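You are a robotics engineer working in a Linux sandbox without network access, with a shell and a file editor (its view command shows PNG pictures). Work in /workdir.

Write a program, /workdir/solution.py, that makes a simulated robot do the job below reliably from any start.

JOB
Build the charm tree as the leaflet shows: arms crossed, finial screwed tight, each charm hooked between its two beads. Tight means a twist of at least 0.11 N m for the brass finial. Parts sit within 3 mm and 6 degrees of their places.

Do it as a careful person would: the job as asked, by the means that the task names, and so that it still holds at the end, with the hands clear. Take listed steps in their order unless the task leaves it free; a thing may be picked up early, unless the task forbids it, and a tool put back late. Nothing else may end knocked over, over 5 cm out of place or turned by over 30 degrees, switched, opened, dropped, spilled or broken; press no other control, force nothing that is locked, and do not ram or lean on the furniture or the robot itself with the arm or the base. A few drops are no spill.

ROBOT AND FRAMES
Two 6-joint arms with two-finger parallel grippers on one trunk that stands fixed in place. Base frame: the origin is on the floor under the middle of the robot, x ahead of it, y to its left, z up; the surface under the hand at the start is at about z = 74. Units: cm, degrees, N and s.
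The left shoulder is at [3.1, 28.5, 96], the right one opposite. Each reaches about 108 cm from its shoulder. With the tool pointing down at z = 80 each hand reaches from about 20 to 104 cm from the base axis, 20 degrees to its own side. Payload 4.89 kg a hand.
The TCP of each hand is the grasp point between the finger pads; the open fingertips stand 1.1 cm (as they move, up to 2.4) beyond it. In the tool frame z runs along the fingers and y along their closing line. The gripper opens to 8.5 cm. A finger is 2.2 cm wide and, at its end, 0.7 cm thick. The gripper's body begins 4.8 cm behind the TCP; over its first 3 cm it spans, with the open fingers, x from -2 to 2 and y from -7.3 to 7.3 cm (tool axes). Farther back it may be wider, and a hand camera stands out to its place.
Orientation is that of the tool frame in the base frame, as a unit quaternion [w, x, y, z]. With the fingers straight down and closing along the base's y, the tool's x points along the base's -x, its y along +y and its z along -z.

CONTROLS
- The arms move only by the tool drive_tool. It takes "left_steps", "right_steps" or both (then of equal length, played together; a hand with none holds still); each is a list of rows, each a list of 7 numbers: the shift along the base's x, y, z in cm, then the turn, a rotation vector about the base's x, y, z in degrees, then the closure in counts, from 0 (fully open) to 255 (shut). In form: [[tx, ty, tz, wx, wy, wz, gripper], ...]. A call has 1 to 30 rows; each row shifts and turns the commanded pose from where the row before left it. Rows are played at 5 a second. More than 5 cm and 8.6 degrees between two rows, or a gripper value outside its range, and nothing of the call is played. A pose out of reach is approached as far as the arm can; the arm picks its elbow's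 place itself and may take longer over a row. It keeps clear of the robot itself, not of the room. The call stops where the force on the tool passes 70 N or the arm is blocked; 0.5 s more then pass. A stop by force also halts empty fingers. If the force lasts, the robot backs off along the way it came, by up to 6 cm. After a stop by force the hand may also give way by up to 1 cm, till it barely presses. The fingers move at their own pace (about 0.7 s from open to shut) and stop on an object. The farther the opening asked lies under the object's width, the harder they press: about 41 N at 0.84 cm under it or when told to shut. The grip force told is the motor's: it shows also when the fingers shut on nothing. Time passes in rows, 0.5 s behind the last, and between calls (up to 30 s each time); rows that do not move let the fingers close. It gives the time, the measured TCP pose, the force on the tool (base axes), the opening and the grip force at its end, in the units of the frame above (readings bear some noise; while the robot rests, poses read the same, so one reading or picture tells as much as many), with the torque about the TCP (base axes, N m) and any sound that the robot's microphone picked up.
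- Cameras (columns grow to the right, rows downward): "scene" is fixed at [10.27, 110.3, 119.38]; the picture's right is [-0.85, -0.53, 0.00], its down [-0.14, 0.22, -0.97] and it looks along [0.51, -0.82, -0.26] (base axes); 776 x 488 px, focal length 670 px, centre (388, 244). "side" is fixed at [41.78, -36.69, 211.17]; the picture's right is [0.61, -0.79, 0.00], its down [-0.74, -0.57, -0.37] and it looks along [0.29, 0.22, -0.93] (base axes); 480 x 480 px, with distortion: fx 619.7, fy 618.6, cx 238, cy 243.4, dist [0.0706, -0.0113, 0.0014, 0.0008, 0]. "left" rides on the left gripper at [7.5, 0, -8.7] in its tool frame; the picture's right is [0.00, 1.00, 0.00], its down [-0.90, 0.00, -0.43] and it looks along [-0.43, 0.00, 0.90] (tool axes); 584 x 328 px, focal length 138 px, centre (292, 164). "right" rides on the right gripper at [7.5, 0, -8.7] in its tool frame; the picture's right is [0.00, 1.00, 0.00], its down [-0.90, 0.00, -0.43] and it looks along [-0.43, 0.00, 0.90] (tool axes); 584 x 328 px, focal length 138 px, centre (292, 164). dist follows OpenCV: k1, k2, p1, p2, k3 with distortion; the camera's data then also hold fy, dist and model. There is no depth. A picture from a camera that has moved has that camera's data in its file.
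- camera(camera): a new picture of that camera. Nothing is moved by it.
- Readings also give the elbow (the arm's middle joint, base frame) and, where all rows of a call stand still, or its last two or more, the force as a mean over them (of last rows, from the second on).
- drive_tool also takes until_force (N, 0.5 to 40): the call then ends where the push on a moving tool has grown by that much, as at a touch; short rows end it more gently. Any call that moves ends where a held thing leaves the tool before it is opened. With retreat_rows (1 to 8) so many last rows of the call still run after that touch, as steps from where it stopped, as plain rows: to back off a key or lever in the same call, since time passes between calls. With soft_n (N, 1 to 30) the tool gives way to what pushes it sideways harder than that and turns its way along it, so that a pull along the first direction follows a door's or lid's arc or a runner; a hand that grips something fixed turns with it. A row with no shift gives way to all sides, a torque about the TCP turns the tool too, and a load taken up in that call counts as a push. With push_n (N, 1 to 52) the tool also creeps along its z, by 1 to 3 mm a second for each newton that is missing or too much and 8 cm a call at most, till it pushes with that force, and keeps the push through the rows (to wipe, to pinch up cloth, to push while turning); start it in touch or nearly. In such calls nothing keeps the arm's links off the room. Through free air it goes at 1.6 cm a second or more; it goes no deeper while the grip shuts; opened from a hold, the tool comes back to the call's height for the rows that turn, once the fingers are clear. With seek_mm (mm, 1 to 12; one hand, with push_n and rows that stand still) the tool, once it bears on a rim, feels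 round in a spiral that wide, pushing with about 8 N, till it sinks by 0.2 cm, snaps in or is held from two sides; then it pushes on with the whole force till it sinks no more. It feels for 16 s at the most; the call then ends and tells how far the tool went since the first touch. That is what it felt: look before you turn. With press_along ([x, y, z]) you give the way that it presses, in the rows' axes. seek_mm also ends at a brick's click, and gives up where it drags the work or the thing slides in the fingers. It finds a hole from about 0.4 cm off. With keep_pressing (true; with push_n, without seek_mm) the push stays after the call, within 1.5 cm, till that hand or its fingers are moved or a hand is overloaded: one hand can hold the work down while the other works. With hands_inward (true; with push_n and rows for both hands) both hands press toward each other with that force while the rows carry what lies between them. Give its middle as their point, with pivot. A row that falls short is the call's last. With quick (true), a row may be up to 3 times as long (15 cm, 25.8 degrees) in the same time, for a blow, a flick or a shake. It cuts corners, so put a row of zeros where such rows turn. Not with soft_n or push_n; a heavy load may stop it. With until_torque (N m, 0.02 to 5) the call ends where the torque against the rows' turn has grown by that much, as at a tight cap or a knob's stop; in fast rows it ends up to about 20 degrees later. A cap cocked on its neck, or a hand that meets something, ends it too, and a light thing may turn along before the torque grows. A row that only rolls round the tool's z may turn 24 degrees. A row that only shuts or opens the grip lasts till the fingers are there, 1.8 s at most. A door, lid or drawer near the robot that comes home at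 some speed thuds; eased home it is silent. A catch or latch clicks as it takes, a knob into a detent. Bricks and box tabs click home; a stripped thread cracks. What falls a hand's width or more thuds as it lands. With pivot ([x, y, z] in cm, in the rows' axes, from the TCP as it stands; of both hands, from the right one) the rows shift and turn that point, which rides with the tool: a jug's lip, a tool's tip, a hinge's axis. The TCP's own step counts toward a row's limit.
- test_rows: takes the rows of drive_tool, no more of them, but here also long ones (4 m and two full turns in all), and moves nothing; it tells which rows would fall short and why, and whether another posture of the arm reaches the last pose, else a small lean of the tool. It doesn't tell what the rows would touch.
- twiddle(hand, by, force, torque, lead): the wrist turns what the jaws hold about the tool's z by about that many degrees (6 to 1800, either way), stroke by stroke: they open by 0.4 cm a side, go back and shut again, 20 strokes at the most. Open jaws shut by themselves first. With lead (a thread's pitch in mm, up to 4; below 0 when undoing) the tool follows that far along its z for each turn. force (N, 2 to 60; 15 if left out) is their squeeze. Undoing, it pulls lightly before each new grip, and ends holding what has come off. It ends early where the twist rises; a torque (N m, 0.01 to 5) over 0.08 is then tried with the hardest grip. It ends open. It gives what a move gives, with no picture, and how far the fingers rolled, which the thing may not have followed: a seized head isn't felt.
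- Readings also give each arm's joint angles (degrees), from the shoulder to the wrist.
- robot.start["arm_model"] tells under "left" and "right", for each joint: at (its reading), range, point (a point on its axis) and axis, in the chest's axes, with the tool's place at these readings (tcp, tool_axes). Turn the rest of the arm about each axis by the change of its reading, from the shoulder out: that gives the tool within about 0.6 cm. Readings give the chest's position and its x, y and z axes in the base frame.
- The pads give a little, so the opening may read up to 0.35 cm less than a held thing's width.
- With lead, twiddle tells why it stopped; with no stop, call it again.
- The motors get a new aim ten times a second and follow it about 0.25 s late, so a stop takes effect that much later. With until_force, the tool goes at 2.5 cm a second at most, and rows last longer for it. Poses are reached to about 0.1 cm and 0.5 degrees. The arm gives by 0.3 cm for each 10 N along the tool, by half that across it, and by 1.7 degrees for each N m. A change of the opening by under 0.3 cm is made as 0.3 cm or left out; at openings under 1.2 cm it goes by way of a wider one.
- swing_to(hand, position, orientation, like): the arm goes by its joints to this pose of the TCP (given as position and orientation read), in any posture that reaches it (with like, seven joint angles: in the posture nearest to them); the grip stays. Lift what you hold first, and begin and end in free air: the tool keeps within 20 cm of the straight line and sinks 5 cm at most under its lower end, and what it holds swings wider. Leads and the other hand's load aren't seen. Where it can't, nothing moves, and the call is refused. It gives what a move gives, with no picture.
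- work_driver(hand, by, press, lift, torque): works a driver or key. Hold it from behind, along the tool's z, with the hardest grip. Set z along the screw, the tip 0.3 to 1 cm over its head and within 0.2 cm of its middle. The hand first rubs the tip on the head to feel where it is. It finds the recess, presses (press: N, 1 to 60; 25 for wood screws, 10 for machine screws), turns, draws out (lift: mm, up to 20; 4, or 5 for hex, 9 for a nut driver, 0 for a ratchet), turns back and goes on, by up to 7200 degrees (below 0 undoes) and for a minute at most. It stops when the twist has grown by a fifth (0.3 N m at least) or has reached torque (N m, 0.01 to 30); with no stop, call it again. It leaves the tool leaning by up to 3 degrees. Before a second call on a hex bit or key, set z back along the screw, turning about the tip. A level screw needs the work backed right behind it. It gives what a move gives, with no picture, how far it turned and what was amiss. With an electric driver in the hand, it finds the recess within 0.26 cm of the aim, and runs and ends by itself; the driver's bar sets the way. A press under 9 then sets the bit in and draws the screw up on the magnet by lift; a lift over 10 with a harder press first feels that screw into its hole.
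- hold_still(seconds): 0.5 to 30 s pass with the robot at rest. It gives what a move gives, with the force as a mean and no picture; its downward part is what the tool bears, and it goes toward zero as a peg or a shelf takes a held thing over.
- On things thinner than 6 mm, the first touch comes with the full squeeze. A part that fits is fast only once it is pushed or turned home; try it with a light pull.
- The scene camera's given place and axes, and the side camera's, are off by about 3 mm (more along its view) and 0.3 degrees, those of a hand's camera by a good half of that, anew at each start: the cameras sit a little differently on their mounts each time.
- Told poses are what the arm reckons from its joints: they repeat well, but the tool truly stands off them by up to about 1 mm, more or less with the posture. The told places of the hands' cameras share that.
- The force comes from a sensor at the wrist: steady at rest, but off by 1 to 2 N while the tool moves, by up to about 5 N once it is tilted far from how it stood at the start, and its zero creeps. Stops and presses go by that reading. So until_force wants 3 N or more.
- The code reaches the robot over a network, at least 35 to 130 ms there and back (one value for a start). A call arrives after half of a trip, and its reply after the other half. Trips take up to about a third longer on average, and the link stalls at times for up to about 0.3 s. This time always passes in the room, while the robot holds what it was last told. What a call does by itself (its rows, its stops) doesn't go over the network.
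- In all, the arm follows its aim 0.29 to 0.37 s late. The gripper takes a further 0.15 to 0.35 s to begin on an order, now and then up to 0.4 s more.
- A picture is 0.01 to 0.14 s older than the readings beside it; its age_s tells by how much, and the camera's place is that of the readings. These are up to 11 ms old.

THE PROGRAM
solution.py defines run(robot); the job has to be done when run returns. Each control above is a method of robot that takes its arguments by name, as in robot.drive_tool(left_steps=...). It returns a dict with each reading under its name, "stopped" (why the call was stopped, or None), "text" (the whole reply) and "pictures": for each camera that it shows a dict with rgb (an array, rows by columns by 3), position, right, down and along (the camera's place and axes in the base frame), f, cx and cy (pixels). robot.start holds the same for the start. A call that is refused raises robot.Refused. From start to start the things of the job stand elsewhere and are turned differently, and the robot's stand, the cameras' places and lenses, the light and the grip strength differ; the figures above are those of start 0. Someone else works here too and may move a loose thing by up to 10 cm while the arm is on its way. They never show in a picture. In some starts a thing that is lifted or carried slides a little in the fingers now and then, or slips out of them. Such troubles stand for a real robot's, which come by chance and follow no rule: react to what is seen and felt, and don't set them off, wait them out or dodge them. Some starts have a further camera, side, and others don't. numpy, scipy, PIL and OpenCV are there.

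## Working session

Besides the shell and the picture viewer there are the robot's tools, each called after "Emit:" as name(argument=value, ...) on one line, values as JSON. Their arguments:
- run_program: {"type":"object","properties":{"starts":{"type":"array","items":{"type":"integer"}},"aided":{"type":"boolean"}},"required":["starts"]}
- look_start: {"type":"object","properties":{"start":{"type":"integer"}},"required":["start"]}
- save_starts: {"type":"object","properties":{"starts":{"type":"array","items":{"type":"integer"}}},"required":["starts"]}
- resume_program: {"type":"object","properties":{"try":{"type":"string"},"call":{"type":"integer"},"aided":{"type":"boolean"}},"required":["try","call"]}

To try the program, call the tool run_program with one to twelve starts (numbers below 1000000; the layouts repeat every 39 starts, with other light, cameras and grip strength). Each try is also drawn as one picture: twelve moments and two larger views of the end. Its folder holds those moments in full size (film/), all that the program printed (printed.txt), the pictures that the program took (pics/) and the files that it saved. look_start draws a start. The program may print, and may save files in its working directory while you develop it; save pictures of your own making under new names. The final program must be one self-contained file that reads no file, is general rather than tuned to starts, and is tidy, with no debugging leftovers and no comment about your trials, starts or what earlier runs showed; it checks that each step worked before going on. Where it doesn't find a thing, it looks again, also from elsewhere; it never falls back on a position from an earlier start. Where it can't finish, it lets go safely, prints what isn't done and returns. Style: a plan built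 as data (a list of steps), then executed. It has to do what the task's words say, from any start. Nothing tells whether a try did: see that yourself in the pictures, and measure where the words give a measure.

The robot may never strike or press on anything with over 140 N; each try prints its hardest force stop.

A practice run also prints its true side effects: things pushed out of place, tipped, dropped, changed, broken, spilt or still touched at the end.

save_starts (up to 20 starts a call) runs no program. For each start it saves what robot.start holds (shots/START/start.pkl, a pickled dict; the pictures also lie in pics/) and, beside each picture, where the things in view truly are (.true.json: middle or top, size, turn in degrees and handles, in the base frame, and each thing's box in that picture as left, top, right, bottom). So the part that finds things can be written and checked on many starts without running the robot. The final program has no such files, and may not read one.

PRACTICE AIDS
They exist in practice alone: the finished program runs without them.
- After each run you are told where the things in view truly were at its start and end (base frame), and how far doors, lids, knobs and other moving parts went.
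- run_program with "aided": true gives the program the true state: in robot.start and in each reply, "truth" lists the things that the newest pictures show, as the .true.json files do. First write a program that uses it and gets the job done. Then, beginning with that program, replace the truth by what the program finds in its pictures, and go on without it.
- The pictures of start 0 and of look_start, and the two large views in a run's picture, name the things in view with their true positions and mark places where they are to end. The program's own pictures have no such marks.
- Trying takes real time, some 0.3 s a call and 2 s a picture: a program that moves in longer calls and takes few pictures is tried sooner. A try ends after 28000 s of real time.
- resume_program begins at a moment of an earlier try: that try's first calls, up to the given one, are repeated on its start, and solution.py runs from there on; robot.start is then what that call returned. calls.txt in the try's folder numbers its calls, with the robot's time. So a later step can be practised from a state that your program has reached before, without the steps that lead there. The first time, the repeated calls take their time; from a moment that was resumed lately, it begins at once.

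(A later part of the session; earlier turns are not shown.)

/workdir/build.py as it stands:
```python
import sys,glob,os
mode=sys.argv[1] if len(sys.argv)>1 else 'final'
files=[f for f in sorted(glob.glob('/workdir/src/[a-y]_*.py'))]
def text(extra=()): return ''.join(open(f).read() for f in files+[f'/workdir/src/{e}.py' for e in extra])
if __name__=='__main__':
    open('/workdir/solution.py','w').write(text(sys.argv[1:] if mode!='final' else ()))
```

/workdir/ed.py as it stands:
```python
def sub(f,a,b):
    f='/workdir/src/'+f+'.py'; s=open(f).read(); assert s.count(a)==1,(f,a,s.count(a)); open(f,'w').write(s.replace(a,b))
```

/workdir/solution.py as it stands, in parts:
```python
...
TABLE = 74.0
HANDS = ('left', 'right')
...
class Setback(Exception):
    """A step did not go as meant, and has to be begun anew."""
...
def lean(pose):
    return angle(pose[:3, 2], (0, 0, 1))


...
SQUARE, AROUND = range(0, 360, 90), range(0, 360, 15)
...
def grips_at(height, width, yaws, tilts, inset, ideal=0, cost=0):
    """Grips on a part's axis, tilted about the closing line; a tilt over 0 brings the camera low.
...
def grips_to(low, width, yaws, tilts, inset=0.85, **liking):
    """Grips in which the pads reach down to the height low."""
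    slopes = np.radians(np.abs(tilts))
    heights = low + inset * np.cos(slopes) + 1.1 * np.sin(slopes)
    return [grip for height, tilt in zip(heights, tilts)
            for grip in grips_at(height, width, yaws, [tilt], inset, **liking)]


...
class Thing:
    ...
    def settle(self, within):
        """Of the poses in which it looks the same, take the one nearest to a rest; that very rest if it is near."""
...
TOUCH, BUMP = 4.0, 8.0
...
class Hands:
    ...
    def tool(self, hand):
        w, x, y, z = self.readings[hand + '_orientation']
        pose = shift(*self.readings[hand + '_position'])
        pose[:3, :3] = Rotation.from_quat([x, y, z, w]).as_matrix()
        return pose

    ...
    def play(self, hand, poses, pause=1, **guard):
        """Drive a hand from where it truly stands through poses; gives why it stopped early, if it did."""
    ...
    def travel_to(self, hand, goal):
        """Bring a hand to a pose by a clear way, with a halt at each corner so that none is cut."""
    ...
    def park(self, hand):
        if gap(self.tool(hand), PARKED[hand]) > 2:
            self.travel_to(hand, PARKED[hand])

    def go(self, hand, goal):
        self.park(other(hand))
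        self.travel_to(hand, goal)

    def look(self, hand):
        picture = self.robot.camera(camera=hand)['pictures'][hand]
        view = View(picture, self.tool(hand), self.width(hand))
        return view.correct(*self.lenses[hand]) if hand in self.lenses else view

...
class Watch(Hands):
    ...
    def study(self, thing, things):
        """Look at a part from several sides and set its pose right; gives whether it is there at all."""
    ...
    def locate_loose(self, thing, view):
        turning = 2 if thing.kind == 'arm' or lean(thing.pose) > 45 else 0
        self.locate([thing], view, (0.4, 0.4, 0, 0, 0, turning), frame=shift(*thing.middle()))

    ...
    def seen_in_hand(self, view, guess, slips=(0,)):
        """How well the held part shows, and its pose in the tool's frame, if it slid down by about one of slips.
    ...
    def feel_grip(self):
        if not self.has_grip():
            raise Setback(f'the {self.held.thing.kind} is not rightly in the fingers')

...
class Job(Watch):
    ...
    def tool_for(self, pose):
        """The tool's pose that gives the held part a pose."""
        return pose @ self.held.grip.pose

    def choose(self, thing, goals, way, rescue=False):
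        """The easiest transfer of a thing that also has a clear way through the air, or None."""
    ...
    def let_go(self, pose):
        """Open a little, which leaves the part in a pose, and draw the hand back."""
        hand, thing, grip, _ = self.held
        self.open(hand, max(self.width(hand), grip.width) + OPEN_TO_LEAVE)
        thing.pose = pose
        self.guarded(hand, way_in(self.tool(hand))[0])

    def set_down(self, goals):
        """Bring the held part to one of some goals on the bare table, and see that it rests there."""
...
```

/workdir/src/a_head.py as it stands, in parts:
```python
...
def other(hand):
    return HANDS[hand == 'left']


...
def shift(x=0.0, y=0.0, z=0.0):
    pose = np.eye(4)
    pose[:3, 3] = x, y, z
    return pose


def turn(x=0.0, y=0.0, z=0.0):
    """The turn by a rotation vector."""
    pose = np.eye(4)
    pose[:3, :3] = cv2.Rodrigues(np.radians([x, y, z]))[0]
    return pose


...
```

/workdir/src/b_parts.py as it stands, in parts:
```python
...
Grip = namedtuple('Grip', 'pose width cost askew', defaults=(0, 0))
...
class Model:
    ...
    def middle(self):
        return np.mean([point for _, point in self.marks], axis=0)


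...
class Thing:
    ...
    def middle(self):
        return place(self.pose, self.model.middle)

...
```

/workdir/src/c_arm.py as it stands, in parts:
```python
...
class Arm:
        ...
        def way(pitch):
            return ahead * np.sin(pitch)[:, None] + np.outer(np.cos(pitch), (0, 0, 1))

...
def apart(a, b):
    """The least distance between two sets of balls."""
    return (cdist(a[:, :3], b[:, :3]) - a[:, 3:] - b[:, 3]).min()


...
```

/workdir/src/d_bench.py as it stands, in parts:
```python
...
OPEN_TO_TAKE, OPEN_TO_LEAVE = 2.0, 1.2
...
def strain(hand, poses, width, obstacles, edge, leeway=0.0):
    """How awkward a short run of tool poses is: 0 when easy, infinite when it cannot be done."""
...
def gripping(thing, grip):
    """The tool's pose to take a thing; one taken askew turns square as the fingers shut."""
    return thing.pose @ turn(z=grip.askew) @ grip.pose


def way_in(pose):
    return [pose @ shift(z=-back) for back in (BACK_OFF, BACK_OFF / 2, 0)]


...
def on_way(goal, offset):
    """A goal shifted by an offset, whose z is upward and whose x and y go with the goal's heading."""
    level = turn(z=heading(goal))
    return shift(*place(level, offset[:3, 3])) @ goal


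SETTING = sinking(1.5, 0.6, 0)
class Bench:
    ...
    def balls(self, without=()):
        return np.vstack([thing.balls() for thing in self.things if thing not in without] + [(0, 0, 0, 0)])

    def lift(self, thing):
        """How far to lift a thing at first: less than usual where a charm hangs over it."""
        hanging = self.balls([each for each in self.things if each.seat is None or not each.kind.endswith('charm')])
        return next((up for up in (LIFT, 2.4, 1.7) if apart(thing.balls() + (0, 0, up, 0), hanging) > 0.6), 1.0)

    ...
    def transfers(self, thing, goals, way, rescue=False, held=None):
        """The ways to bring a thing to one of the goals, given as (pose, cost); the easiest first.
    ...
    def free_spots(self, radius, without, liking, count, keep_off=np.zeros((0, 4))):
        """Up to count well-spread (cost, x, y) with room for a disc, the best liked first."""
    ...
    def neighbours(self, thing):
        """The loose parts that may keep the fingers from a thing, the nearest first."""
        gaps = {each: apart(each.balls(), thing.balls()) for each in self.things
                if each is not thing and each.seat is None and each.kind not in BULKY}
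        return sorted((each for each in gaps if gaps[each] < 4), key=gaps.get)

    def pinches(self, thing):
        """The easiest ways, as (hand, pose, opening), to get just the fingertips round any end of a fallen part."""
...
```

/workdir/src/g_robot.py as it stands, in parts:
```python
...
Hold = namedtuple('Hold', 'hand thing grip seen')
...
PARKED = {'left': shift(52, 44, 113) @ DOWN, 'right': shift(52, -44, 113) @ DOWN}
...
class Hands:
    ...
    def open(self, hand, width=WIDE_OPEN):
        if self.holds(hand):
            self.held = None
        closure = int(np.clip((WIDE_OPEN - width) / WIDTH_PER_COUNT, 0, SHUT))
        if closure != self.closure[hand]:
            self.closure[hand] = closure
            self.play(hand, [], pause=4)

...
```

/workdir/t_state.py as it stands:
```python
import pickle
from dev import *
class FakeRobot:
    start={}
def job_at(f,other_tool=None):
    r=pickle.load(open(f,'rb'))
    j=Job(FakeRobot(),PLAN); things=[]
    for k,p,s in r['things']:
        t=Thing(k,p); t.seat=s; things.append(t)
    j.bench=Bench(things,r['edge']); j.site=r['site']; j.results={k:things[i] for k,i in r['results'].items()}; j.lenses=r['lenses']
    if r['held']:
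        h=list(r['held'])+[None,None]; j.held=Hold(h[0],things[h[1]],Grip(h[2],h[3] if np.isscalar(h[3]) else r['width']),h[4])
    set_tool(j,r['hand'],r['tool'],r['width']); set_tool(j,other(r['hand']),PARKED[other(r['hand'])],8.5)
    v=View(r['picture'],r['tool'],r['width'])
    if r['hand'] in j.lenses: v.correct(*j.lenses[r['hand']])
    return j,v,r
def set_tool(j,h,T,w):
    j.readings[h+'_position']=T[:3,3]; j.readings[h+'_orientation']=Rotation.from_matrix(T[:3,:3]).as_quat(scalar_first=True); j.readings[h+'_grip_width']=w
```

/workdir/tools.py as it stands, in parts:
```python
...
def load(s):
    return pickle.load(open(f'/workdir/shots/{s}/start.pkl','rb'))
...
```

```bash
cd /workdir && cat > t_wedge4.py <<'E'
from t_state import *
import time,sys,lib,re
np.set_printoptions(precision=1,suppress=True,linewidth=200)
cases=pickle.load(open(f'v/wedge{sys.argv[1]}.pkl','rb'))
todo=[int(l.split()[0]) for l in open(f'v/w{sys.argv[1]}.txt') if 'no drag' in l and l[0].isdigit()]
tot=Counter()
for k in todo:
    f,pose=cases[k]
    j,v,r=job_at(f); thing=j.held.thing; j.held=None; thing.pose=pose; b=j.bench; t0=time.time(); res='none'; log=''
    P=b.pinches(thing); attitude=shift(*-thing.middle()[:2])@thing.pose; others=b.balls([thing])
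    spots=b.free_spots(5,[thing],lambda x,y:np.hypot(x-thing.middle()[0],y-thing.middle()[1])/10+max(b.edge+12-x,0),6,np.array([(*j.site[:3,3],14.0)]))
    n=0
    for hand,p,width in P[:6]:
        grip=Grip(inv(thing.pose)@p,width-1.3)
        goals=[(strain(hand,way_in(g@grip.pose),width,others,b.edge)+c+abs(yaw)/60,g) for c,x,y in spots for yaw in range(-90,91,30) for g in [shift(x,y,0.2)@turn(z=yaw)@attitude] if apart(thing.balls(g),others)>1]
        goals=sorted([g for g in goals if g[0]<np.inf],key=lambda g:g[0])
        for c,g in goals[:1]:
            n+=1
            legs=j.way(hand,shift(z=0.2)@p,g@grip.pose,PARKED[other(hand)],Hold(hand,thing,grip,None))
            if legs: res='ok'; log='%s w%.1f to %s top %.0f legs %d'%(hand,width,g[:3,3],max(l[:,2,3].max() for l in legs),len(legs)); break
        if res=='ok': break
    tot[res]+=1; print(k,f[5:],thing.middle(),len(P),n,res,log,'%.0fs'%(time.time()-t0),flush=True)
print(tot)
E
export OMP_NUM_THREADS=1 OPENBLAS_NUM_THREADS=1; (timeout 300 python3 t_wedge4.py 0 > v/x0.txt &  timeout 300 python3 t_wedge4.py 1 > v/x1.txt; wait); cat v/x0.txt v/x1.txt
```

```text
0 021_start218/v070.pkl [81.7 -4.5 75.9] 1 1 ok right w5.3 to [ 81.2 -27.7  76.9] top 106 legs 2 3s
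8 021_start220/v056.pkl [78.7 -8.  75.8] 4 1 ok left w3.2 to [82.9 18.9 74.9] top 106 legs 5 11s
9 021_start220/v068.pkl [78.  -9.4 75.9] 18 1 ok left w3.2 to [85.8 17.1 76.9] top 114 legs 5 10s
12 021_start217/v068.pkl [ 77.6 -10.4  75.9] 4 1 ok right w5.1 to [ 77.1 -37.   75. ] top 98 legs 3 3s
14 021_start221/v056.pkl [ 78.3 -16.9  75.9] 12 1 ok right w3.2 to [ 76.8 -44.   76.9] top 92 legs 4 13s
17 019_start141/v081.pkl [82.2 -8.2 75.9] 8 1 ok right w2.5 to [99.6  8.8 75. ] top 98 legs 4 4s
Counter({'ok': 6})
1 021_start204/v068.pkl [87.5  0.9 75.9] 2 1 ok right w2.5 to [ 85.7 -27.4  75. ] top 98 legs 3 2s
2 021_start204/v074.pkl [85.9  1.7 75.9] 14 1 ok right w3.2 to [ 75.2 -29.1  76.9] top 98 legs 2 2s
8 021_start213/v099.pkl [70.6 -0.1 75.9] 4 1 ok right w3.2 to [ 77.2 -25.3  76.9] top 90 legs 3 3s
10 021_start213/v111.pkl [69.3  3.8 75.9] 31 1 ok right w2.5 to [ 81.7 -25.9  75. ] top 90 legs 2 3s
17 021_start212/v050.pkl [73.2 -8.7 75.9] 2 1 ok right w3.2 to [ 88.3 -12.1  76.9] top 98 legs 3 3s
22 019_start170/v058.pkl [72.  -3.2 75.8] 12 1 ok right w3.2 to [ 75.9 -31.   74.9] top 98 legs 4 20s
24 019_start170/v070.pkl [71.2 -3.5 75.9] 8 1 ok right w3.2 to [ 74.4 -34.9  75. ] top 98 legs 4 26s
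25 019_start170/v070.pkl [76.2 -1.9 75.9] 2 1 ok right w5.1 to [ 81.6 -27.4  76.9] top 90 legs 4 3s
28 019_start170/v082.pkl [65.1  2.1 75.9] 5 1 ok right w3.2 to [ 77.2 -35.5  76.9] top 98 legs 2 3s
29 019_start170/v088.pkl [70.5 -3.5 75.9] 7 1 ok left w3.2 to [ 71.7 -32.1  76.9] top 98 legs 4 5s
33 019_start168/v050.pkl [69.7 -4.4 75.8] 12 1 ok left w2.5 to [92.3 -2.3 74.9] top 114 legs 5 9s
34 019_start168/v056.pkl [62.8 -4.1 75.8] 2 1 ok left w5.3 to [70.8 23.2 74.9] top 106 legs 5 10s
Counter({'ok': 12})
```

```bash
cd /workdir && sed -n 39,75p runs/032_start0/log.txt | cut -c1-220; grep -n -B12 -A3 "slipped out" runs/032_start*/log.txt | cut -c10-200 | head -70
```

```text
 130.4 c064 == TRY red charm 1.1 lean 105
 130.4 c064   choose red charm {'rescue': True} right cost 16.6 lean 105 tilt 25 width 1.10 closing 90 to lean 105 2.2s
 139.3 c067 look v026 right take-new (78.0 -39.5 83.7) tilt 25
 139.3 c067   locate 1 moved (0.05 0.05 0.00) red charm err (-0.03 -0.00 -0.11) yaw -0.1 lean 104.7/104 match 0.63
 143.6 c070 look v027 right take-new (80.4 -39.0 78.4) tilt 25
 143.6 c070   locate 1 moved (-0.09 -0.04 0.00) red charm err (-0.08 0.00 -0.11) yaw 0.7 lean 104.7/104 match 0.61
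 146.0 c072 look v028 right take-new (80.4 -39.0 78.4) tilt 25
 146.0 c072   seen (0.04 -0.16 0.25 -0.06 -1.25 -0.74) match 0.66 red charm err (-0.08 0.00 -0.11) yaw 0.7 lean 104.7/104
 148.2 c074 look v029 right take-new (80.4 -39.1 81.5) tilt 25
 148.2 c074   seen (0.00 0.00 0.00 0.00 0.00 0.00) match 0.77 red charm err (0.04 0.04 -0.12) yaw -0.4 lean 105.0/104
 148.2 c074   gauge (0.00 0.00 0.00) turn -0.0 before red charm err (0.04 0.04 -0.12) yaw -0.4 lean 105.0/104 after red charm err (0.04 0.04 -0.12) yaw -0.4 lean 105.0/104
 148.2 c074   took red charm right 1.12 F (1.0 1.9 0.7)
 148.2 c074   choose red charm {} right cost 9.5 lean 105 tilt 25 width 1.10 closing 90 to lean 105 0.1s
 150.5 c076 look v030 right set_down-new (72.0 -37.3 80.3) tilt 25
 150.5 c076   seen (0.00 0.00 0.00 0.00 0.00 0.00) match 0.78 red charm err (0.04 0.14 -0.11) yaw -0.2 lean 104.9/104
 150.5 c076   gauge (0.00 0.00 0.00) turn -0.0 before red charm err (0.04 0.14 -0.11) yaw -0.2 lean 104.9/104 after red charm err (0.04 0.14 -0.11) yaw -0.2 lean 104.9/104
 159.8 c081 look v031 right set_down-new (70.0 -39.0 83.9) tilt 25
 159.8 c081 SETBACK in locate the red charm is not where it should be
 159.8 c081 SETBACK in set_down the red charm is not where it should be
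 159.8 c081 !! SETBACK the red charm is not where it should be
 167.2 c085 look v032 right look_around-survey (71.0 -24.0 110.0) tilt 0
 169.6 c087 look v033 right look_around-survey (91.0 -16.0 108.0) tilt 15
 176.4 c090 look v034 left look_around-survey (71.0 32.0 110.0) tilt 0
 178.8 c092 look v035 left look_around-survey (93.0 34.1 108.0) tilt 20
 181.2 c094 look v036 left look_around-survey (91.0 11.9 108.0) tilt 20
 183.6 c096 look v037 left look_around-survey (72.0 6.0 110.0) tilt 0
 191.1 c098 look v038 left look_around-survey (82.0 20.1 108.0) tilt 5
 193.9 c100 look v039 left look_around-survey (84.0 52.0 108.0) tilt 5
 197.5 c102 look v040 left look_around-survey (63.0 18.0 108.1) tilt 10
 204.4 c105 look v041 right look_around-survey (78.1 -6.0 109.0) tilt 5
 207.6 c107 look v042 right look_around-survey (84.0 -42.0 108.0) tilt 5
 210.8 c109 look v043 right look_around-survey (63.0 -12.0 108.0) tilt 10
 214.9 c111 look v044 right study-new (73.0 -37.9 85.0) tilt 25
 217.2 c113 look v045 right study-new (64.5 -37.9 85.0) tilt 25
 220.6 c115 look v046 right study-new (66.5 -45.2 82.3) tilt 50
 220.6 c115   study True loose (68.8 -37.9 75.9) (69.3 -36.1 75.8) red charm err (-0.01 -0.02 -0.13) yaw -0.3 lean 104.3/104 match 0.62
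 220.6 c115 survey 16 things; tree 0 [] ['red charm']
start20/log.txt-8-  21.0 c014   choose red charm {} right cost 3.0 lean 0 tilt 0 width 1.90 closing 90 to lean 35 1.0s
start20/log.txt-9-  37.0 c018 look v007 right take-new (69.7 -20.9 91.8) tilt 0
start20/log.txt-10-  37.0 c018   locate 1 moved (0.10 0.06 0.00) red charm err (0.08 0.11 -0.02) yaw 0.3 lean 0.0/0 match 0.58
start20/log.txt-11-  41.2 c021 look v008 right take-new (69.9 -20.9 85.9) tilt 0
start20/log.txt-12-  41.2 c021   locate 1 moved (0.08 -0.05 0.00) red charm err (0.17 0.05 -0.02) yaw 0.3 lean 0.0/0 match 0.56
start20/log.txt-13-  43.6 c023 look v009 right take-new (69.9 -20.9 85.9) tilt 0
start20/log.txt-14-  43.6 c023   seen (-0.02 -0.01 -0.12 -0.02 -0.70 -0.01) match 0.47 red charm err (0.17 0.05 -0.02) yaw 0.3 lean 0.0/0
start20/log.txt-15-  45.8 c025 look v010 right take-new (69.8 -20.9 89.0) tilt 0
start20/log.txt-16-  45.8 c025   seen (0.00 0.00 0.00 0.00 0.00 0.00) match 0.61 red charm err (0.02 0.09 -0.08) yaw 0.0 lean 0.5/0
start20/log.txt-17-  45.8 c025   gauge (0.00 0.00 0.00) turn -0.0 before red charm err (0.02 0.09 -0.08) yaw 0.0 lean 0.5/0 after red charm err (0.02 0.09 -0.08) yaw 0.0 lean 0.5/0
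start20/log.txt-18-  45.8 c025   took red charm right 1.88 F (-0.2 0.0 -0.7)
start20/log.txt-19-  51.2 c026   stop: stopped in row 18 (right hand): the held thing left the tool | [] ('(-0.8 0.2 1.5)', '(79.74 -48.03 85.12)', 0.0)
start20/log.txt:20:  51.2 c026 SETBACK in travel_to the red charm has slipped out
start20/log.txt-21-  64.8 c033 look v011 right look_around-survey (71.0 -24.0 110.0) tilt 0
start20/log.txt-22-  67.2 c035 look v012 right look_around-survey (91.0 -16.1 107.9) tilt 15
start20/log.txt-23-  73.8 c038 look v013 left look_around-survey (71.0 32.0 109.9) tilt 0

start27/log.txt-137- 389.1 c199 look v078 right take-new (79.0 -33.6 84.2) tilt 17
start27/log.txt-138- 389.1 c199   locate 1 moved (0.20 0.24 0.00) yellow charm err (0.09 0.11 0.02) yaw 114.1 lean 105.4/104 match 0.32
start27/log.txt-139- 393.3 c202 look v079 right take-new (80.7 -34.1 78.5) tilt 17
start27/log.txt-140- 393.3 c202   locate 1 moved (0.05 -0.04 0.00) yellow charm err (0.15 0.07 0.02) yaw 114.1 lean 105.4/104 match 0.25
start27/log.txt-141- 395.7 c204 look v080 right take-new (80.7 -34.1 78.5) tilt 17
start27/log.txt-142- 395.7 c204   seen (-0.04 -0.03 0.10 0.01 -0.41 -0.06) match 0.19 yellow charm err (0.15 0.07 0.02) yaw 114.1 lean 105.4/104
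start27/log.txt-143- 398.0 c206 look v081 right take-new (80.7 -34.1 81.7) tilt 17
start27/log.txt-144- 398.0 c206   seen (0.00 0.00 0.00 0.00 0.00 0.00) match 0.22 yellow charm err (0.21 0.19 0.02) yaw 113.5 lean 105.6/104
start27/log.txt-145- 398.0 c206   gauge (0.00 0.00 0.00) turn -0.0 before yellow charm err (0.21 0.19 0.02) yaw 113.5 lean 105.6/104 after yellow charm err (0.21 0.19 0.02) yaw 113.5 lean 105
start27/log.txt-146- 398.0 c206   took yellow charm right 1.13 F (0.3 -0.2 -0.1)
start27/log.txt-147- 398.0 c206   choose yellow charm {} right cost 10.5 lean 106 tilt 17 width 1.10 closing 90 to lean 105 0.2s
start27/log.txt-148- 401.0 c207   stop: stopped in row 10 (right hand): the held thing left the tool | [] ('(0.5 -0.2 0.1)', '(65.57 -41.91 76.43)', 0.0)
start27/log.txt:149: 401.0 c207 SETBACK in travel_to the yellow charm has slipped out
start27/log.txt:150: 401.0 c207 SETBACK in set_down the yellow charm has slipped out
start27/log.txt:151: 401.0 c207 !! SETBACK the yellow charm has slipped out
start27/log.txt-152- 414.9 c214 look v082 right look_around-survey (71.0 -24.0 110.0) tilt 0
start27/log.txt-153- 417.4 c216 look v083 right look_around-survey (91.0 -15.9 108.0) tilt 15
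start27/log.txt-154- 424.1 c219 look v084 left look_around-survey (71.0 31.9 110.0) tilt 0

start33/log.txt-217- 602.7 c302 look v118 right take-new (80.9 -35.7 84.3) tilt 15
start33/log.txt-218- 602.7 c302   locate 1 moved (-0.05 0.02 0.00) blue charm err (0.00 0.01 -0.06) yaw 2.9 lean 105.0/104 match 0.39
start33/log.txt-219- 607.1 c305 look v119 right take-new (82.4 -36.0 78.5) tilt 15
start33/log.txt-220- 607.1 c305   locate 1 moved (-0.03 -0.00 0.00) blue charm err (-0.02 0.01 -0.06) yaw 2.9 lean 105.0/104 match 0.47
start33/log.txt-221- 609.4 c307 look v120 right take-new (82.4 -36.0 78.5) tilt 15
start33/log.txt-222- 609.4 c307   seen (0.03 -0.01 -0.00 0.03 -0.04 -0.13) match 0.45 blue charm err (-0.02 0.01 -0.06) yaw 2.9 lean 105.0/104
start33/log.txt-223- 611.6 c309 look v121 right take-new (82.4 -35.9 81.7) tilt 15
start33/log.txt-224- 611.6 c309   seen (-0.04 -0.05 0.05 0.07 -0.96 -0.16) match 0.42 blue charm err (-0.03 0.05 -0.00) yaw 3.0 lean 105.0/104
start33/log.txt-225- 611.6 c309   gauge (0.02 -0.03 0.06) turn -1.0 before blue charm err (-0.03 0.05 -0.00) yaw 3.0 lean 105.0/104 after blue charm err (0.00 0.02 0.04) yaw 3.3 lean 105.9/10
start33/log.txt-226- 611.6 c309   took blue charm right 1.16 F (0.3 0.8 -2.2)
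start33/log.txt-227- 611.6 c309   choose blue charm {} right cost 10.4 lean 106 tilt 15 width 1.10 closing 90 to lean 105 0.8s
start33/log.txt-228- 614.4 c310   stop: stopped in row 4 (right hand): the held thing left the tool | [] ('(0.1 0.6 -1.6)', '(71.66 -30.63 85.38)', 0.0)
start33/log.txt:229: 614.4 c310 SETBACK in travel_to the blue charm has slipped out
start33/log.txt:230: 614.4 c310 SETBACK in set_down the blue charm has slipped out
start33/log.txt:231: 614.4 c310 !! SETBACK the blue charm has slipped out
start33/log.txt-232- 628.1 c317 look v122 right look_around-survey (71.0 -24.0 110.1) tilt 0
start33/log.txt-233- 630.6 c319 look v123 right look_around-survey (91.0 -16.0 107.9) tilt 15
start33/log.txt-234- 637.5 c322 look v124 left look_around-survey (71.0 32.0 110.0) tilt 0
```

```bash
cd /workdir && cp keep/src_033/d_bench.py src/d_bench.py && cat > /tmp/edit.py <<'E'
from ed import sub
sub('b_parts','''    def unlikeness(self, a, b):
''','''    def pinches(self):
        """Shallow grips for a tight spot; a charm is then caught by its body, its tassel or its hook."""
        if not self.kind.endswith('charm'):
            return self.model.rescues
        hook, _, _, belly, _, tassel, _ = self.balls()
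        grips = []
        for rank, (x, y, z, radius) in enumerate((belly, tassel, hook)):
            upright = grips_at(z, 2 * radius, AROUND, range(-60, 61, 15), 0.5, 15, rank)
            lowest = grips_to(TABLE + 0.15, 2 * radius, AROUND, range(-60, 61, 15), 0.5, ideal=15, cost=rank)
            for grip in (max(pair, key=lambda grip: grip.pose[2, 3]) for pair in zip(upright, by_yaw(lowest))):
                pose = inv(self.pose) @ shift(x, y) @ grip.pose
                if rank == 0 or abs(pose[2, 1]) < 0.4:
                    grips.append(grip._replace(pose=pose))
        return grips

    def unlikeness(self, a, b):
''')
E
cat > /tmp/edit.py <<'E'
from ed import sub
sub('b_parts','''    def unlikeness(self, a, b):
''','''    def pinches(self):
        """Shallow grips for a tight spot; a charm is then caught by its body, its tassel or its hook."""
        if not self.kind.endswith('charm'):
            return self.model.rescues
        hook, _, _, belly, _, tassel, _ = self.balls()
        grips = []
        for (cost, (x, y, z, radius)), tilt in product(enumerate((belly, tassel, hook)), range(-60, 61, 15)):
            low = max(z - 0.5 * np.cos(np.radians(tilt)) - 1.1 * np.sin(np.radians(abs(tilt))), TABLE + 0.15)
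            for grip in grips_to(low, 2 * radius, AROUND, [tilt], 0.5, ideal=15, cost=cost):
                pose = inv(self.pose) @ shift(x, y) @ grip.pose
                if radius == belly[3] or abs(pose[2, 1]) < 0.4:
                    grips.append(grip._replace(pose=pose))
        return grips

    def unlikeness(self, a, b):
''')
sub('d_bench','''OPEN_TO_TAKE, OPEN_TO_LEAVE = 2.0, 1.2''','''OPEN_TO_TAKE, OPEN_TO_PINCH, OPEN_TO_LEAVE = 2.0, 1.3, 1.2''')
sub('d_bench','''Transfer = namedtuple('Transfer', 'cost hand thing grip goal')
''','''Transfer = namedtuple('Transfer', 'cost hand thing grip goal')
Hold = namedtuple('Hold', 'hand thing grip seen', defaults=(None,))
''')
sub('g_hands','''Hold = namedtuple('Hold', 'hand thing grip seen')

''','')
sub('d_bench','''    def resting_places(self, thing, site):
        """Goals on the bare table for a part, to either side of the tree's site.

        As a last resort, one that has fallen is only moved to open ground, and stays the way up that it is.
        """
        stands = [(stand, 0.3 * rank) for rank, stand in enumerate(thing.model.stands)]
        if lean(thing.pose) > 30:
''','''    def tight_holds(self, thing):
        """The few easiest holds on a hemmed-in part, with the fingers barely open and no room asked for over it."""
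        obstacles, holds = self.balls(), [Hold(hand, thing, grip) for hand, grip in product(HANDS, thing.pinches())]
        costs = [grip.cost + strain(hand, way_in(gripping(thing, grip)), grip.width + OPEN_TO_PINCH, obstacles, self.edge)
                 for hand, _, grip, _ in holds]
        return [holds[k] for k in np.argsort(costs)[:5] if costs[k] < np.inf]

    def resting_places(self, thing, site, as_it_is=False):
        """Goals on the bare table for a part, to either side of the tree's site.

        If so asked, or as a last resort after a fall, it is only moved to open ground and stays the way up that it is.
        """
        stands = [(stand, 0.3 * rank) for rank, stand in enumerate([] if as_it_is else thing.model.stands)]
        if as_it_is or lean(thing.pose) > 30:
''')
sub('h_job','''    def choose(self, thing, goals, way, rescue=False):
        """The easiest transfer of a thing that also has a clear way through the air, or None."""
        for transfer in islice(self.bench.transfers(thing, goals, way, rescue, self.held), 12):
            _, hand, _, grip, goal = transfer
            start = self.tool(hand) if self.held else shift(z=self.bench.lift(thing)) @ gripping(thing, grip)
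            arrival = on_way(goal, way[0]) @ grip.pose
            if self.way(hand, start, arrival, PARKED[other(hand)], Hold(hand, thing, grip, None)):
''','''    def choose(self, thing, goals, way, rescue=False, held=None):
        """The easiest transfer of a thing that also has a clear way through the air, or None."""
        for transfer in islice(self.bench.transfers(thing, goals, way, rescue, held), 12):
            _, hand, _, grip, goal = transfer
            start = shift(z=0 if held else self.bench.lift(thing)) @ gripping(thing, grip)
            arrival = on_way(goal, way[0]) @ grip.pose
            if self.way(hand, start, arrival, PARKED[other(hand)], Hold(hand, thing, grip)):
''')
sub('h_job','''        transfer = self.choose(self.held.thing, goals, way)
''','''        transfer = self.choose(self.held.thing, goals, way, held=self.held)
''')
sub('h_job','''    def take(self, transfer):
        """Grip a part and lift it clear, farther if it slides on the way up."""
        _, hand, thing, grip, _ = transfer
        self.handled = thing
        self.open(hand, grip.width + OPEN_TO_TAKE)
''','''    def grasp(self, hand, thing, grip, spare):
        """Reach for a part with the fingers so much wider than it, see that it is between them, and shut them."""
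        self.handled = thing
        self.open(hand, grip.width + spare)
''')
sub('h_job','''        self.held = Hold(hand, thing, Grip(grip.pose @ shift(x, 0, z), grip.width), None)
        self.feel_grip()
        self.held = self.held._replace(seen=self.seen_in_hand(self.look(hand), inv(self.held.grip.pose))[1])
''','''        self.held = Hold(hand, thing, Grip(grip.pose @ shift(x, 0, z), grip.width))
        self.held = self.held._replace(seen=self.seen_in_hand(self.look(hand), inv(self.held.grip.pose))[1])

    def take(self, transfer):
        """Grip a part and lift it clear, farther if it slides on the way up."""
        _, hand, thing, grip, _ = transfer
        self.grasp(hand, thing, grip, OPEN_TO_TAKE)
        self.feel_grip()
''')
sub('h_job','''        self.let_go(thing.pose)
        thing.settle(np.inf)
        self.locate_loose(thing, self.look(hand))
''','''        self.let_go(thing.pose)
        if lean(thing.pose) < 45:
            thing.settle(np.inf)
            self.locate_loose(thing, self.look(hand))
        elif not self.study(thing, self.bench.things):
            raise Setback(f'the {thing.kind} is not where it was laid')
''')
sub('h_job','''            if lean(thing.pose) > 30 and not self.study(thing, self.bench.things):
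                raise Setback(f'the {thing.kind} is not where it was laid')
        return transfer is not None
''','''        return transfer is not None

    def draw_out(self, thing):
        """Pinch a hemmed-in part wherever it is free, and lay it on open ground; gives whether there is a way to."""
        goals = self.bench.resting_places(thing, self.site, as_it_is=True)
        for hold in self.bench.tight_holds(thing):
            if self.choose(thing, goals, SETTING, held=hold):
                hand, _, grip, _ = hold
                self.grasp(hand, thing, grip, OPEN_TO_PINCH)
                self.held = self.held._replace(grip=self.held.grip._replace(width=max(self.width(hand), 0.6)))
                self.feel_grip()
                self.set_down(goals, until_force=BUMP)
                return True
        return False
''')
sub('h_job','''    def set_down(self, goals):
''','''    def set_down(self, goals, **guard):
''')
sub('h_job','''        self.go(hand, self.tool_for(SETTING[0] @ goal))
''','''        self.go(hand, self.tool_for(SETTING[0] @ goal), **guard)
''')
sub('g_hands','''    def travel_to(self, hand, goal):
''','''    def travel_to(self, hand, goal, **guard):
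''')
sub('g_hands','''self.play(hand, poses[1:], pause=0)''','''self.play(hand, poses[1:], pause=0, **guard)''')
sub('g_hands','''    def go(self, hand, goal):
        self.park(other(hand))
        self.travel_to(hand, goal)
''','''    def go(self, hand, goal, **guard):
        self.park(other(hand))
        self.travel_to(hand, goal, **guard)
''')
sub('h_job','''        One that has fallen over comes first; if it is hemmed in, its neighbours are set aside.
''','''        One that has fallen over comes first; if it is hemmed in, its neighbours are set aside, or it is drawn out.
''')
sub('h_job','''                           for thing in things for each in self.bench.neighbours(thing))):
''','''                           for thing in things for each in self.bench.neighbours(thing))
                    or any(self.draw_out(thing) for thing in things)):
''')
E
ls src; PYTHONPATH=. python3 /tmp/edit.py; python3 build.py; awk 'length>120' solution.py; diff keep/final_033.py solution.py | grep -c '^[<>]'
```

```text
a_head.py
b_parts.py
c_arm.py
d_bench.py
e_view.py
f_find.py
g_robot.py
h_job.py
y_plan.py
z_drop.py
z_fault.py
z_hem.py
z_rec.py
z_survey.py
z_tassel.py
17Traceback (most recent call last):
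  File "/tmp/edit.py", line 24, in <module>
    sub('g_hands','''Hold = namedtuple('Hold', 'hand thing grip seen')
    ~~~^^^^^^^^^^^^^^^^^^^^^^^^^^^^^^^^^^^^^^^^^^^^^^^^^^^^^^^^^^^^^^^
    
    
    ''','')
    ^^^^^^^
  File "/workdir/ed.py", line 2, in sub
    f='/workdir/src/'+f+'.py'; s=open(f).read(); assert s.count(a)==1,(f,a,s.count(a)); open(f,'w').write(s.replace(a,b))
                                 ~~~~^^^
FileNotFoundError: [Errno 2] No such file or directory: '/workdir/src/g_hands.py'
```

```bash
cd /workdir && cp keep/src_033/[a-y]_*.py src/ && sed -i "s/'g_hands'/'g_robot'/" /tmp/edit.py && PYTHONPATH=. python3 /tmp/edit.py; python3 build.py; awk 'length>120' solution.py; diff keep/final_033.py solution.py | grep -c '^[<>]'
cat > t_wedge5.py <<'E'
from t_state import *
import time,sys,lib
np.set_printoptions(precision=1,suppress=True,linewidth=200)
cases=pickle.load(open(f'v/wedge{sys.argv[1]}.pkl','rb')); tot=Counter()
for k,(f,pose) in enumerate(cases):
    j,v,r=job_at(f); thing=j.held.thing; j.held=None; thing.pose=pose; b=j.bench; t0=time.time(); res='none'; log=''
    goals=b.resting_places(thing,j.site,True); H=b.tight_holds(thing)
    for n,hold in enumerate(H):
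        if tr:=j.choose(thing,goals,SETTING,held=hold):
            res='ok'; log='hold %d %s w%.1f tilt %.0f to %s'%(n,hold.hand,hold.grip.width,180-lean(thing.pose@hold.grip.pose),tr.goal[:3,3]); break
    tot[res]+=1; print(k,f[5:],thing.middle(),len(H),len(goals),res,log,'%.0fs'%(time.time()-t0),flush=True)
print(tot)
E
export OMP_NUM_THREADS=1 OPENBLAS_NUM_THREADS=1; (timeout 240 python3 t_wedge5.py 0 > v/x0.txt &  timeout 240 python3 t_wedge5.py 1 > v/x1.txt; wait); cat v/x0.txt v/x1.txt
```

```text
        costs = [grip.cost + strain(hand, way_in(gripping(thing, grip)), grip.width + OPEN_TO_PINCH, obstacles, self.edge)
99
0 021_start218/v070.pkl [81.7 -4.5 75.9] 1 84 ok hold 0 right w4.0 tilt 15 to [69.3 23.9 76.8] 4s
1 021_start218/v094.pkl [82.5 -4.  75.9] 0 84 none  0s
2 021_start218/v100.pkl [85.5  6.8 75.9] 3 84 ok hold 0 left w3.8 tilt 45 to [ 63.9 -27.8  75. ] 3s
3 021_start196/v077.pkl [ 94.9 -22.   75.9] 5 78 ok hold 0 right w1.9 tilt 15 to [66.4 18.2 76.7] 3s
4 021_start196/v083.pkl [83.3 -7.9 75.9] 0 78 none  0s
5 021_start196/v089.pkl [ 79.3 -19.1  75.9] 0 78 none  0s
6 021_start196/v089.pkl [ 74.6 -18.7  75.9] 5 78 ok hold 0 right w4.0 tilt 15 to [67.2 22.8 76.8] 4s
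7 021_start196/v095.pkl [72.4  1.5 75.9] 2 78 ok hold 0 left w3.8 tilt 30 to [75.1 23.6 76.7] 1s
8 021_start220/v056.pkl [78.7 -8.  75.8] 4 84 ok hold 0 left w1.9 tilt 45 to [62.6 17.5 75. ] 9s
9 021_start220/v068.pkl [78.  -9.4 75.9] 5 84 ok hold 0 left w1.9 tilt 45 to [64.2 21.8 76.7] 8s
10 021_start220/v068.pkl [87.1 -8.5 75.9] 5 84 ok hold 0 right w3.8 tilt 0 to [62.1 27.3 76.7] 3s
11 021_start217/v056.pkl [79.3 -7.4 75.9] 0 88 none  0s
12 021_start217/v068.pkl [ 77.6 -10.4  75.9] 3 84 ok hold 0 right w3.8 tilt 15 to [70.1 23.  75. ] 3s
13 021_start217/v074.pkl [68.   9.5 75.9] 5 84 ok hold 0 left w4.0 tilt 45 to [74.5 20.9 76.8] 0s
14 021_start221/v056.pkl [ 78.3 -16.9  75.9] 5 84 ok hold 0 left w1.9 tilt 45 to [61.2 18.3 76.8] 7s
15 021_start221/v092.pkl [ 66.1 -19.   75.9] 5 84 ok hold 0 right w1.2 tilt 15 to [68.5 26.5 76.7] 5s
16 019_start141/v069.pkl [77.6 -7.9 75.9] 0 81 none  0s
17 019_start141/v081.pkl [82.2 -8.2 75.9] 5 81 ok hold 0 right w1.9 tilt 0 to [ 70.5 -30.6  75. ] 4s
18 019_start141/v093.pkl [ 86.3 -10.8  75.9] 5 81 ok hold 0 right w1.9 tilt 15 to [ 74.2 -39.2  76.8] 0s
19 021_start213/v056.pkl [72.3  5.3 75.8] 2 84 ok hold 0 right w1.9 tilt 0 to [ 61.7 -19.5  75. ] 1s
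20 021_start213/v068.pkl [73.7  6.1 75.9] 3 84 ok hold 0 right w3.8 tilt 30 to [ 69.7 -26.3  76.7] 1s
21 021_start213/v074.pkl [75.5  8.6 75.8] 0 88 none  0s
22 021_start212/v056.pkl [ 77.  -11.5  75.8] 0 84 none  0s
23 021_start212/v068.pkl [ 76.7 -13.8  75.9] 0 84 none  0s
24 021_start212/v074.pkl [76.9  2.4 75.9] 5 84 ok hold 0 right w4.0 tilt 15 to [69.6 19.9 76.8] 3s
25 021_start212/v074.pkl [ 74.9 -10.1  75.8] 5 84 ok hold 0 right w4.0 tilt 30 to [70.1 21.8 75. ] 3s
Counter({'ok': 18, 'none': 8})
0 021_start204/v068.pkl [80.8 -0.3 75.9] 5 84 ok hold 0 right w1.9 tilt 15 to [66.4 26.2 75. ] 6s
1 021_start204/v068.pkl [87.5  0.9 75.9] 1 78 ok hold 0 right w1.2 tilt 30 to [75.1 32.4 75. ] 4s
2 021_start204/v074.pkl [85.9  1.7 75.9] 5 78 ok hold 0 right w1.9 tilt 30 to [66.9 25.7 76.8] 3s
3 021_start204/v074.pkl [96.6 22.9 75.9] 2 78 ok hold 0 left w1.9 tilt 0 to [75.7 30.6 76.8] 1s
4 021_start204/v080.pkl [80.2  2.7 75.8] 1 78 ok hold 0 right w4.0 tilt 15 to [ 70.1 -20.1  75. ] 1s
5 021_start204/v080.pkl [87.4  3.4 75.8] 2 84 ok hold 0 left w1.2 tilt 60 to [69.  24.7 75. ] 8s
6 021_start204/v092.pkl [76.6 -0.1 75.9] 5 78 ok hold 0 left w1.9 tilt 15 to [ 67.2 -20.9  76.7] 1s
7 021_start213/v074.pkl [78.4  6.8 75.9] 5 84 ok hold 0 right w1.9 tilt 15 to [ 66.5 -29.2  76.8] 1s
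8 021_start213/v099.pkl [70.6 -0.1 75.9] 0 84 none  1s
9 021_start213/v105.pkl [90.7 18.2 75.9] 5 84 ok hold 0 left w1.9 tilt 0 to [ 67.  -19.   76.7] 1s
10 021_start213/v111.pkl [69.3  3.8 75.9] 5 84 ok hold 0 left w1.2 tilt 45 to [ 69.2 -27.1  75. ] 5s
11 021_start213/v111.pkl [79.1  0.5 75.9] 4 84 ok hold 0 right w3.8 tilt 15 to [ 70.1 -23.3  75. ] 1s
12 021_start218/v070.pkl [82.  -2.4 75.9] 0 84 none  0s
13 021_start218/v082.pkl [78.4 -1.4 75.9] 0 84 none  1s
14 021_start218/v088.pkl [83.1  1.5 75.8] 1 84 ok hold 0 left w4.0 tilt 60 to [70.1 27.8 75. ] 1s
15 021_start218/v094.pkl [72.5 -3.5 75.9] 2 84 ok hold 0 right w4.0 tilt 15 to [65.9 32.4 76.8] 11s
16 021_start218/v094.pkl [ 64.6 -12.6  75.9] 5 84 ok hold 0 left w4.0 tilt 0 to [63.1 32.2 76.8] 5s
17 021_start212/v050.pkl [73.2 -8.7 75.9] 1 84 ok hold 0 right w1.9 tilt 0 to [64.4 24.5 76.8] 4s
18 021_start212/v050.pkl [ 67.  -11.8  75.8] 5 84 ok hold 0 right w4.0 tilt 0 to [ 68.4 -41.5  75. ] 1s
19 021_start212/v092.pkl [ 68.5 -12.6  75.9] 5 84 ok hold 0 right w1.9 tilt 15 to [ 70.  -35.9  76.7] 1s
20 019_start190/v068.pkl [65.2 -5.5 75.8] 5 84 ok hold 0 right w1.9 tilt 15 to [ 65.3 -28.4  75. ] 2s
21 019_start170/v058.pkl [77.6 -3.1 75.9] 0 78 none  0s
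22 019_start170/v058.pkl [72.  -3.2 75.8] 5 78 ok hold 0 right w1.9 tilt 45 to [68.9 29.  75. ] 8s
23 019_start170/v064.pkl [80.7 14.9 75.9] 4 78 ok hold 0 left w1.2 tilt 45 to [73.8 33.6 75. ] 0s
24 019_start170/v070.pkl [71.2 -3.5 75.9] 5 78 ok hold 0 right w1.9 tilt 60 to [ 72.8 -33.   75. ] 14s
25 019_start170/v070.pkl [76.2 -1.9 75.9] 2 78 ok hold 0 right w3.8 tilt 15 to [ 72.4 -33.3  76.7] 1s
26 019_start170/v076.pkl [73.4 -2.6 75.8] 0 84 none  0s
27 019_start170/v076.pkl [73.4 -3.1 75.8] 2 78 ok hold 0 right w1.9 tilt 15 to [ 74.8 -30.5  75. ] 1s
28 019_start170/v082.pkl [65.1  2.1 75.9] 2 78 ok hold 0 left w1.9 tilt 30 to [ 68.8 -28.9  76.8] 1s
29 019_start170/v088.pkl [70.5 -3.5 75.9] 5 78 ok hold 0 left w1.9 tilt 60 to [66.4 25.7 76.7] 4s
30 019_start189/v100.pkl [77.3  7.7 75.9] 5 84 ok hold 0 left w1.2 tilt 45 to [65.7 21.7 75. ] 1s
31 021_start215/v064.pkl [ 85.2 -19.9  75.8] 4 88 ok hold 0 right w1.2 tilt 15 to [60.9 26.3 75. ] 2s
32 021_start215/v094.pkl [ 83.7 -20.   75.9] 0 88 none  0s
33 019_start168/v050.pkl [69.7 -4.4 75.8] 3 84 ok hold 0 left w1.2 tilt 45 to [68.8 30.6 75. ] 8s
34 019_start168/v056.pkl [62.8 -4.1 75.8] 2 84 ok hold 0 left w4.0 tilt 30 to [ 61.3 -34.2  75. ] 1s
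```

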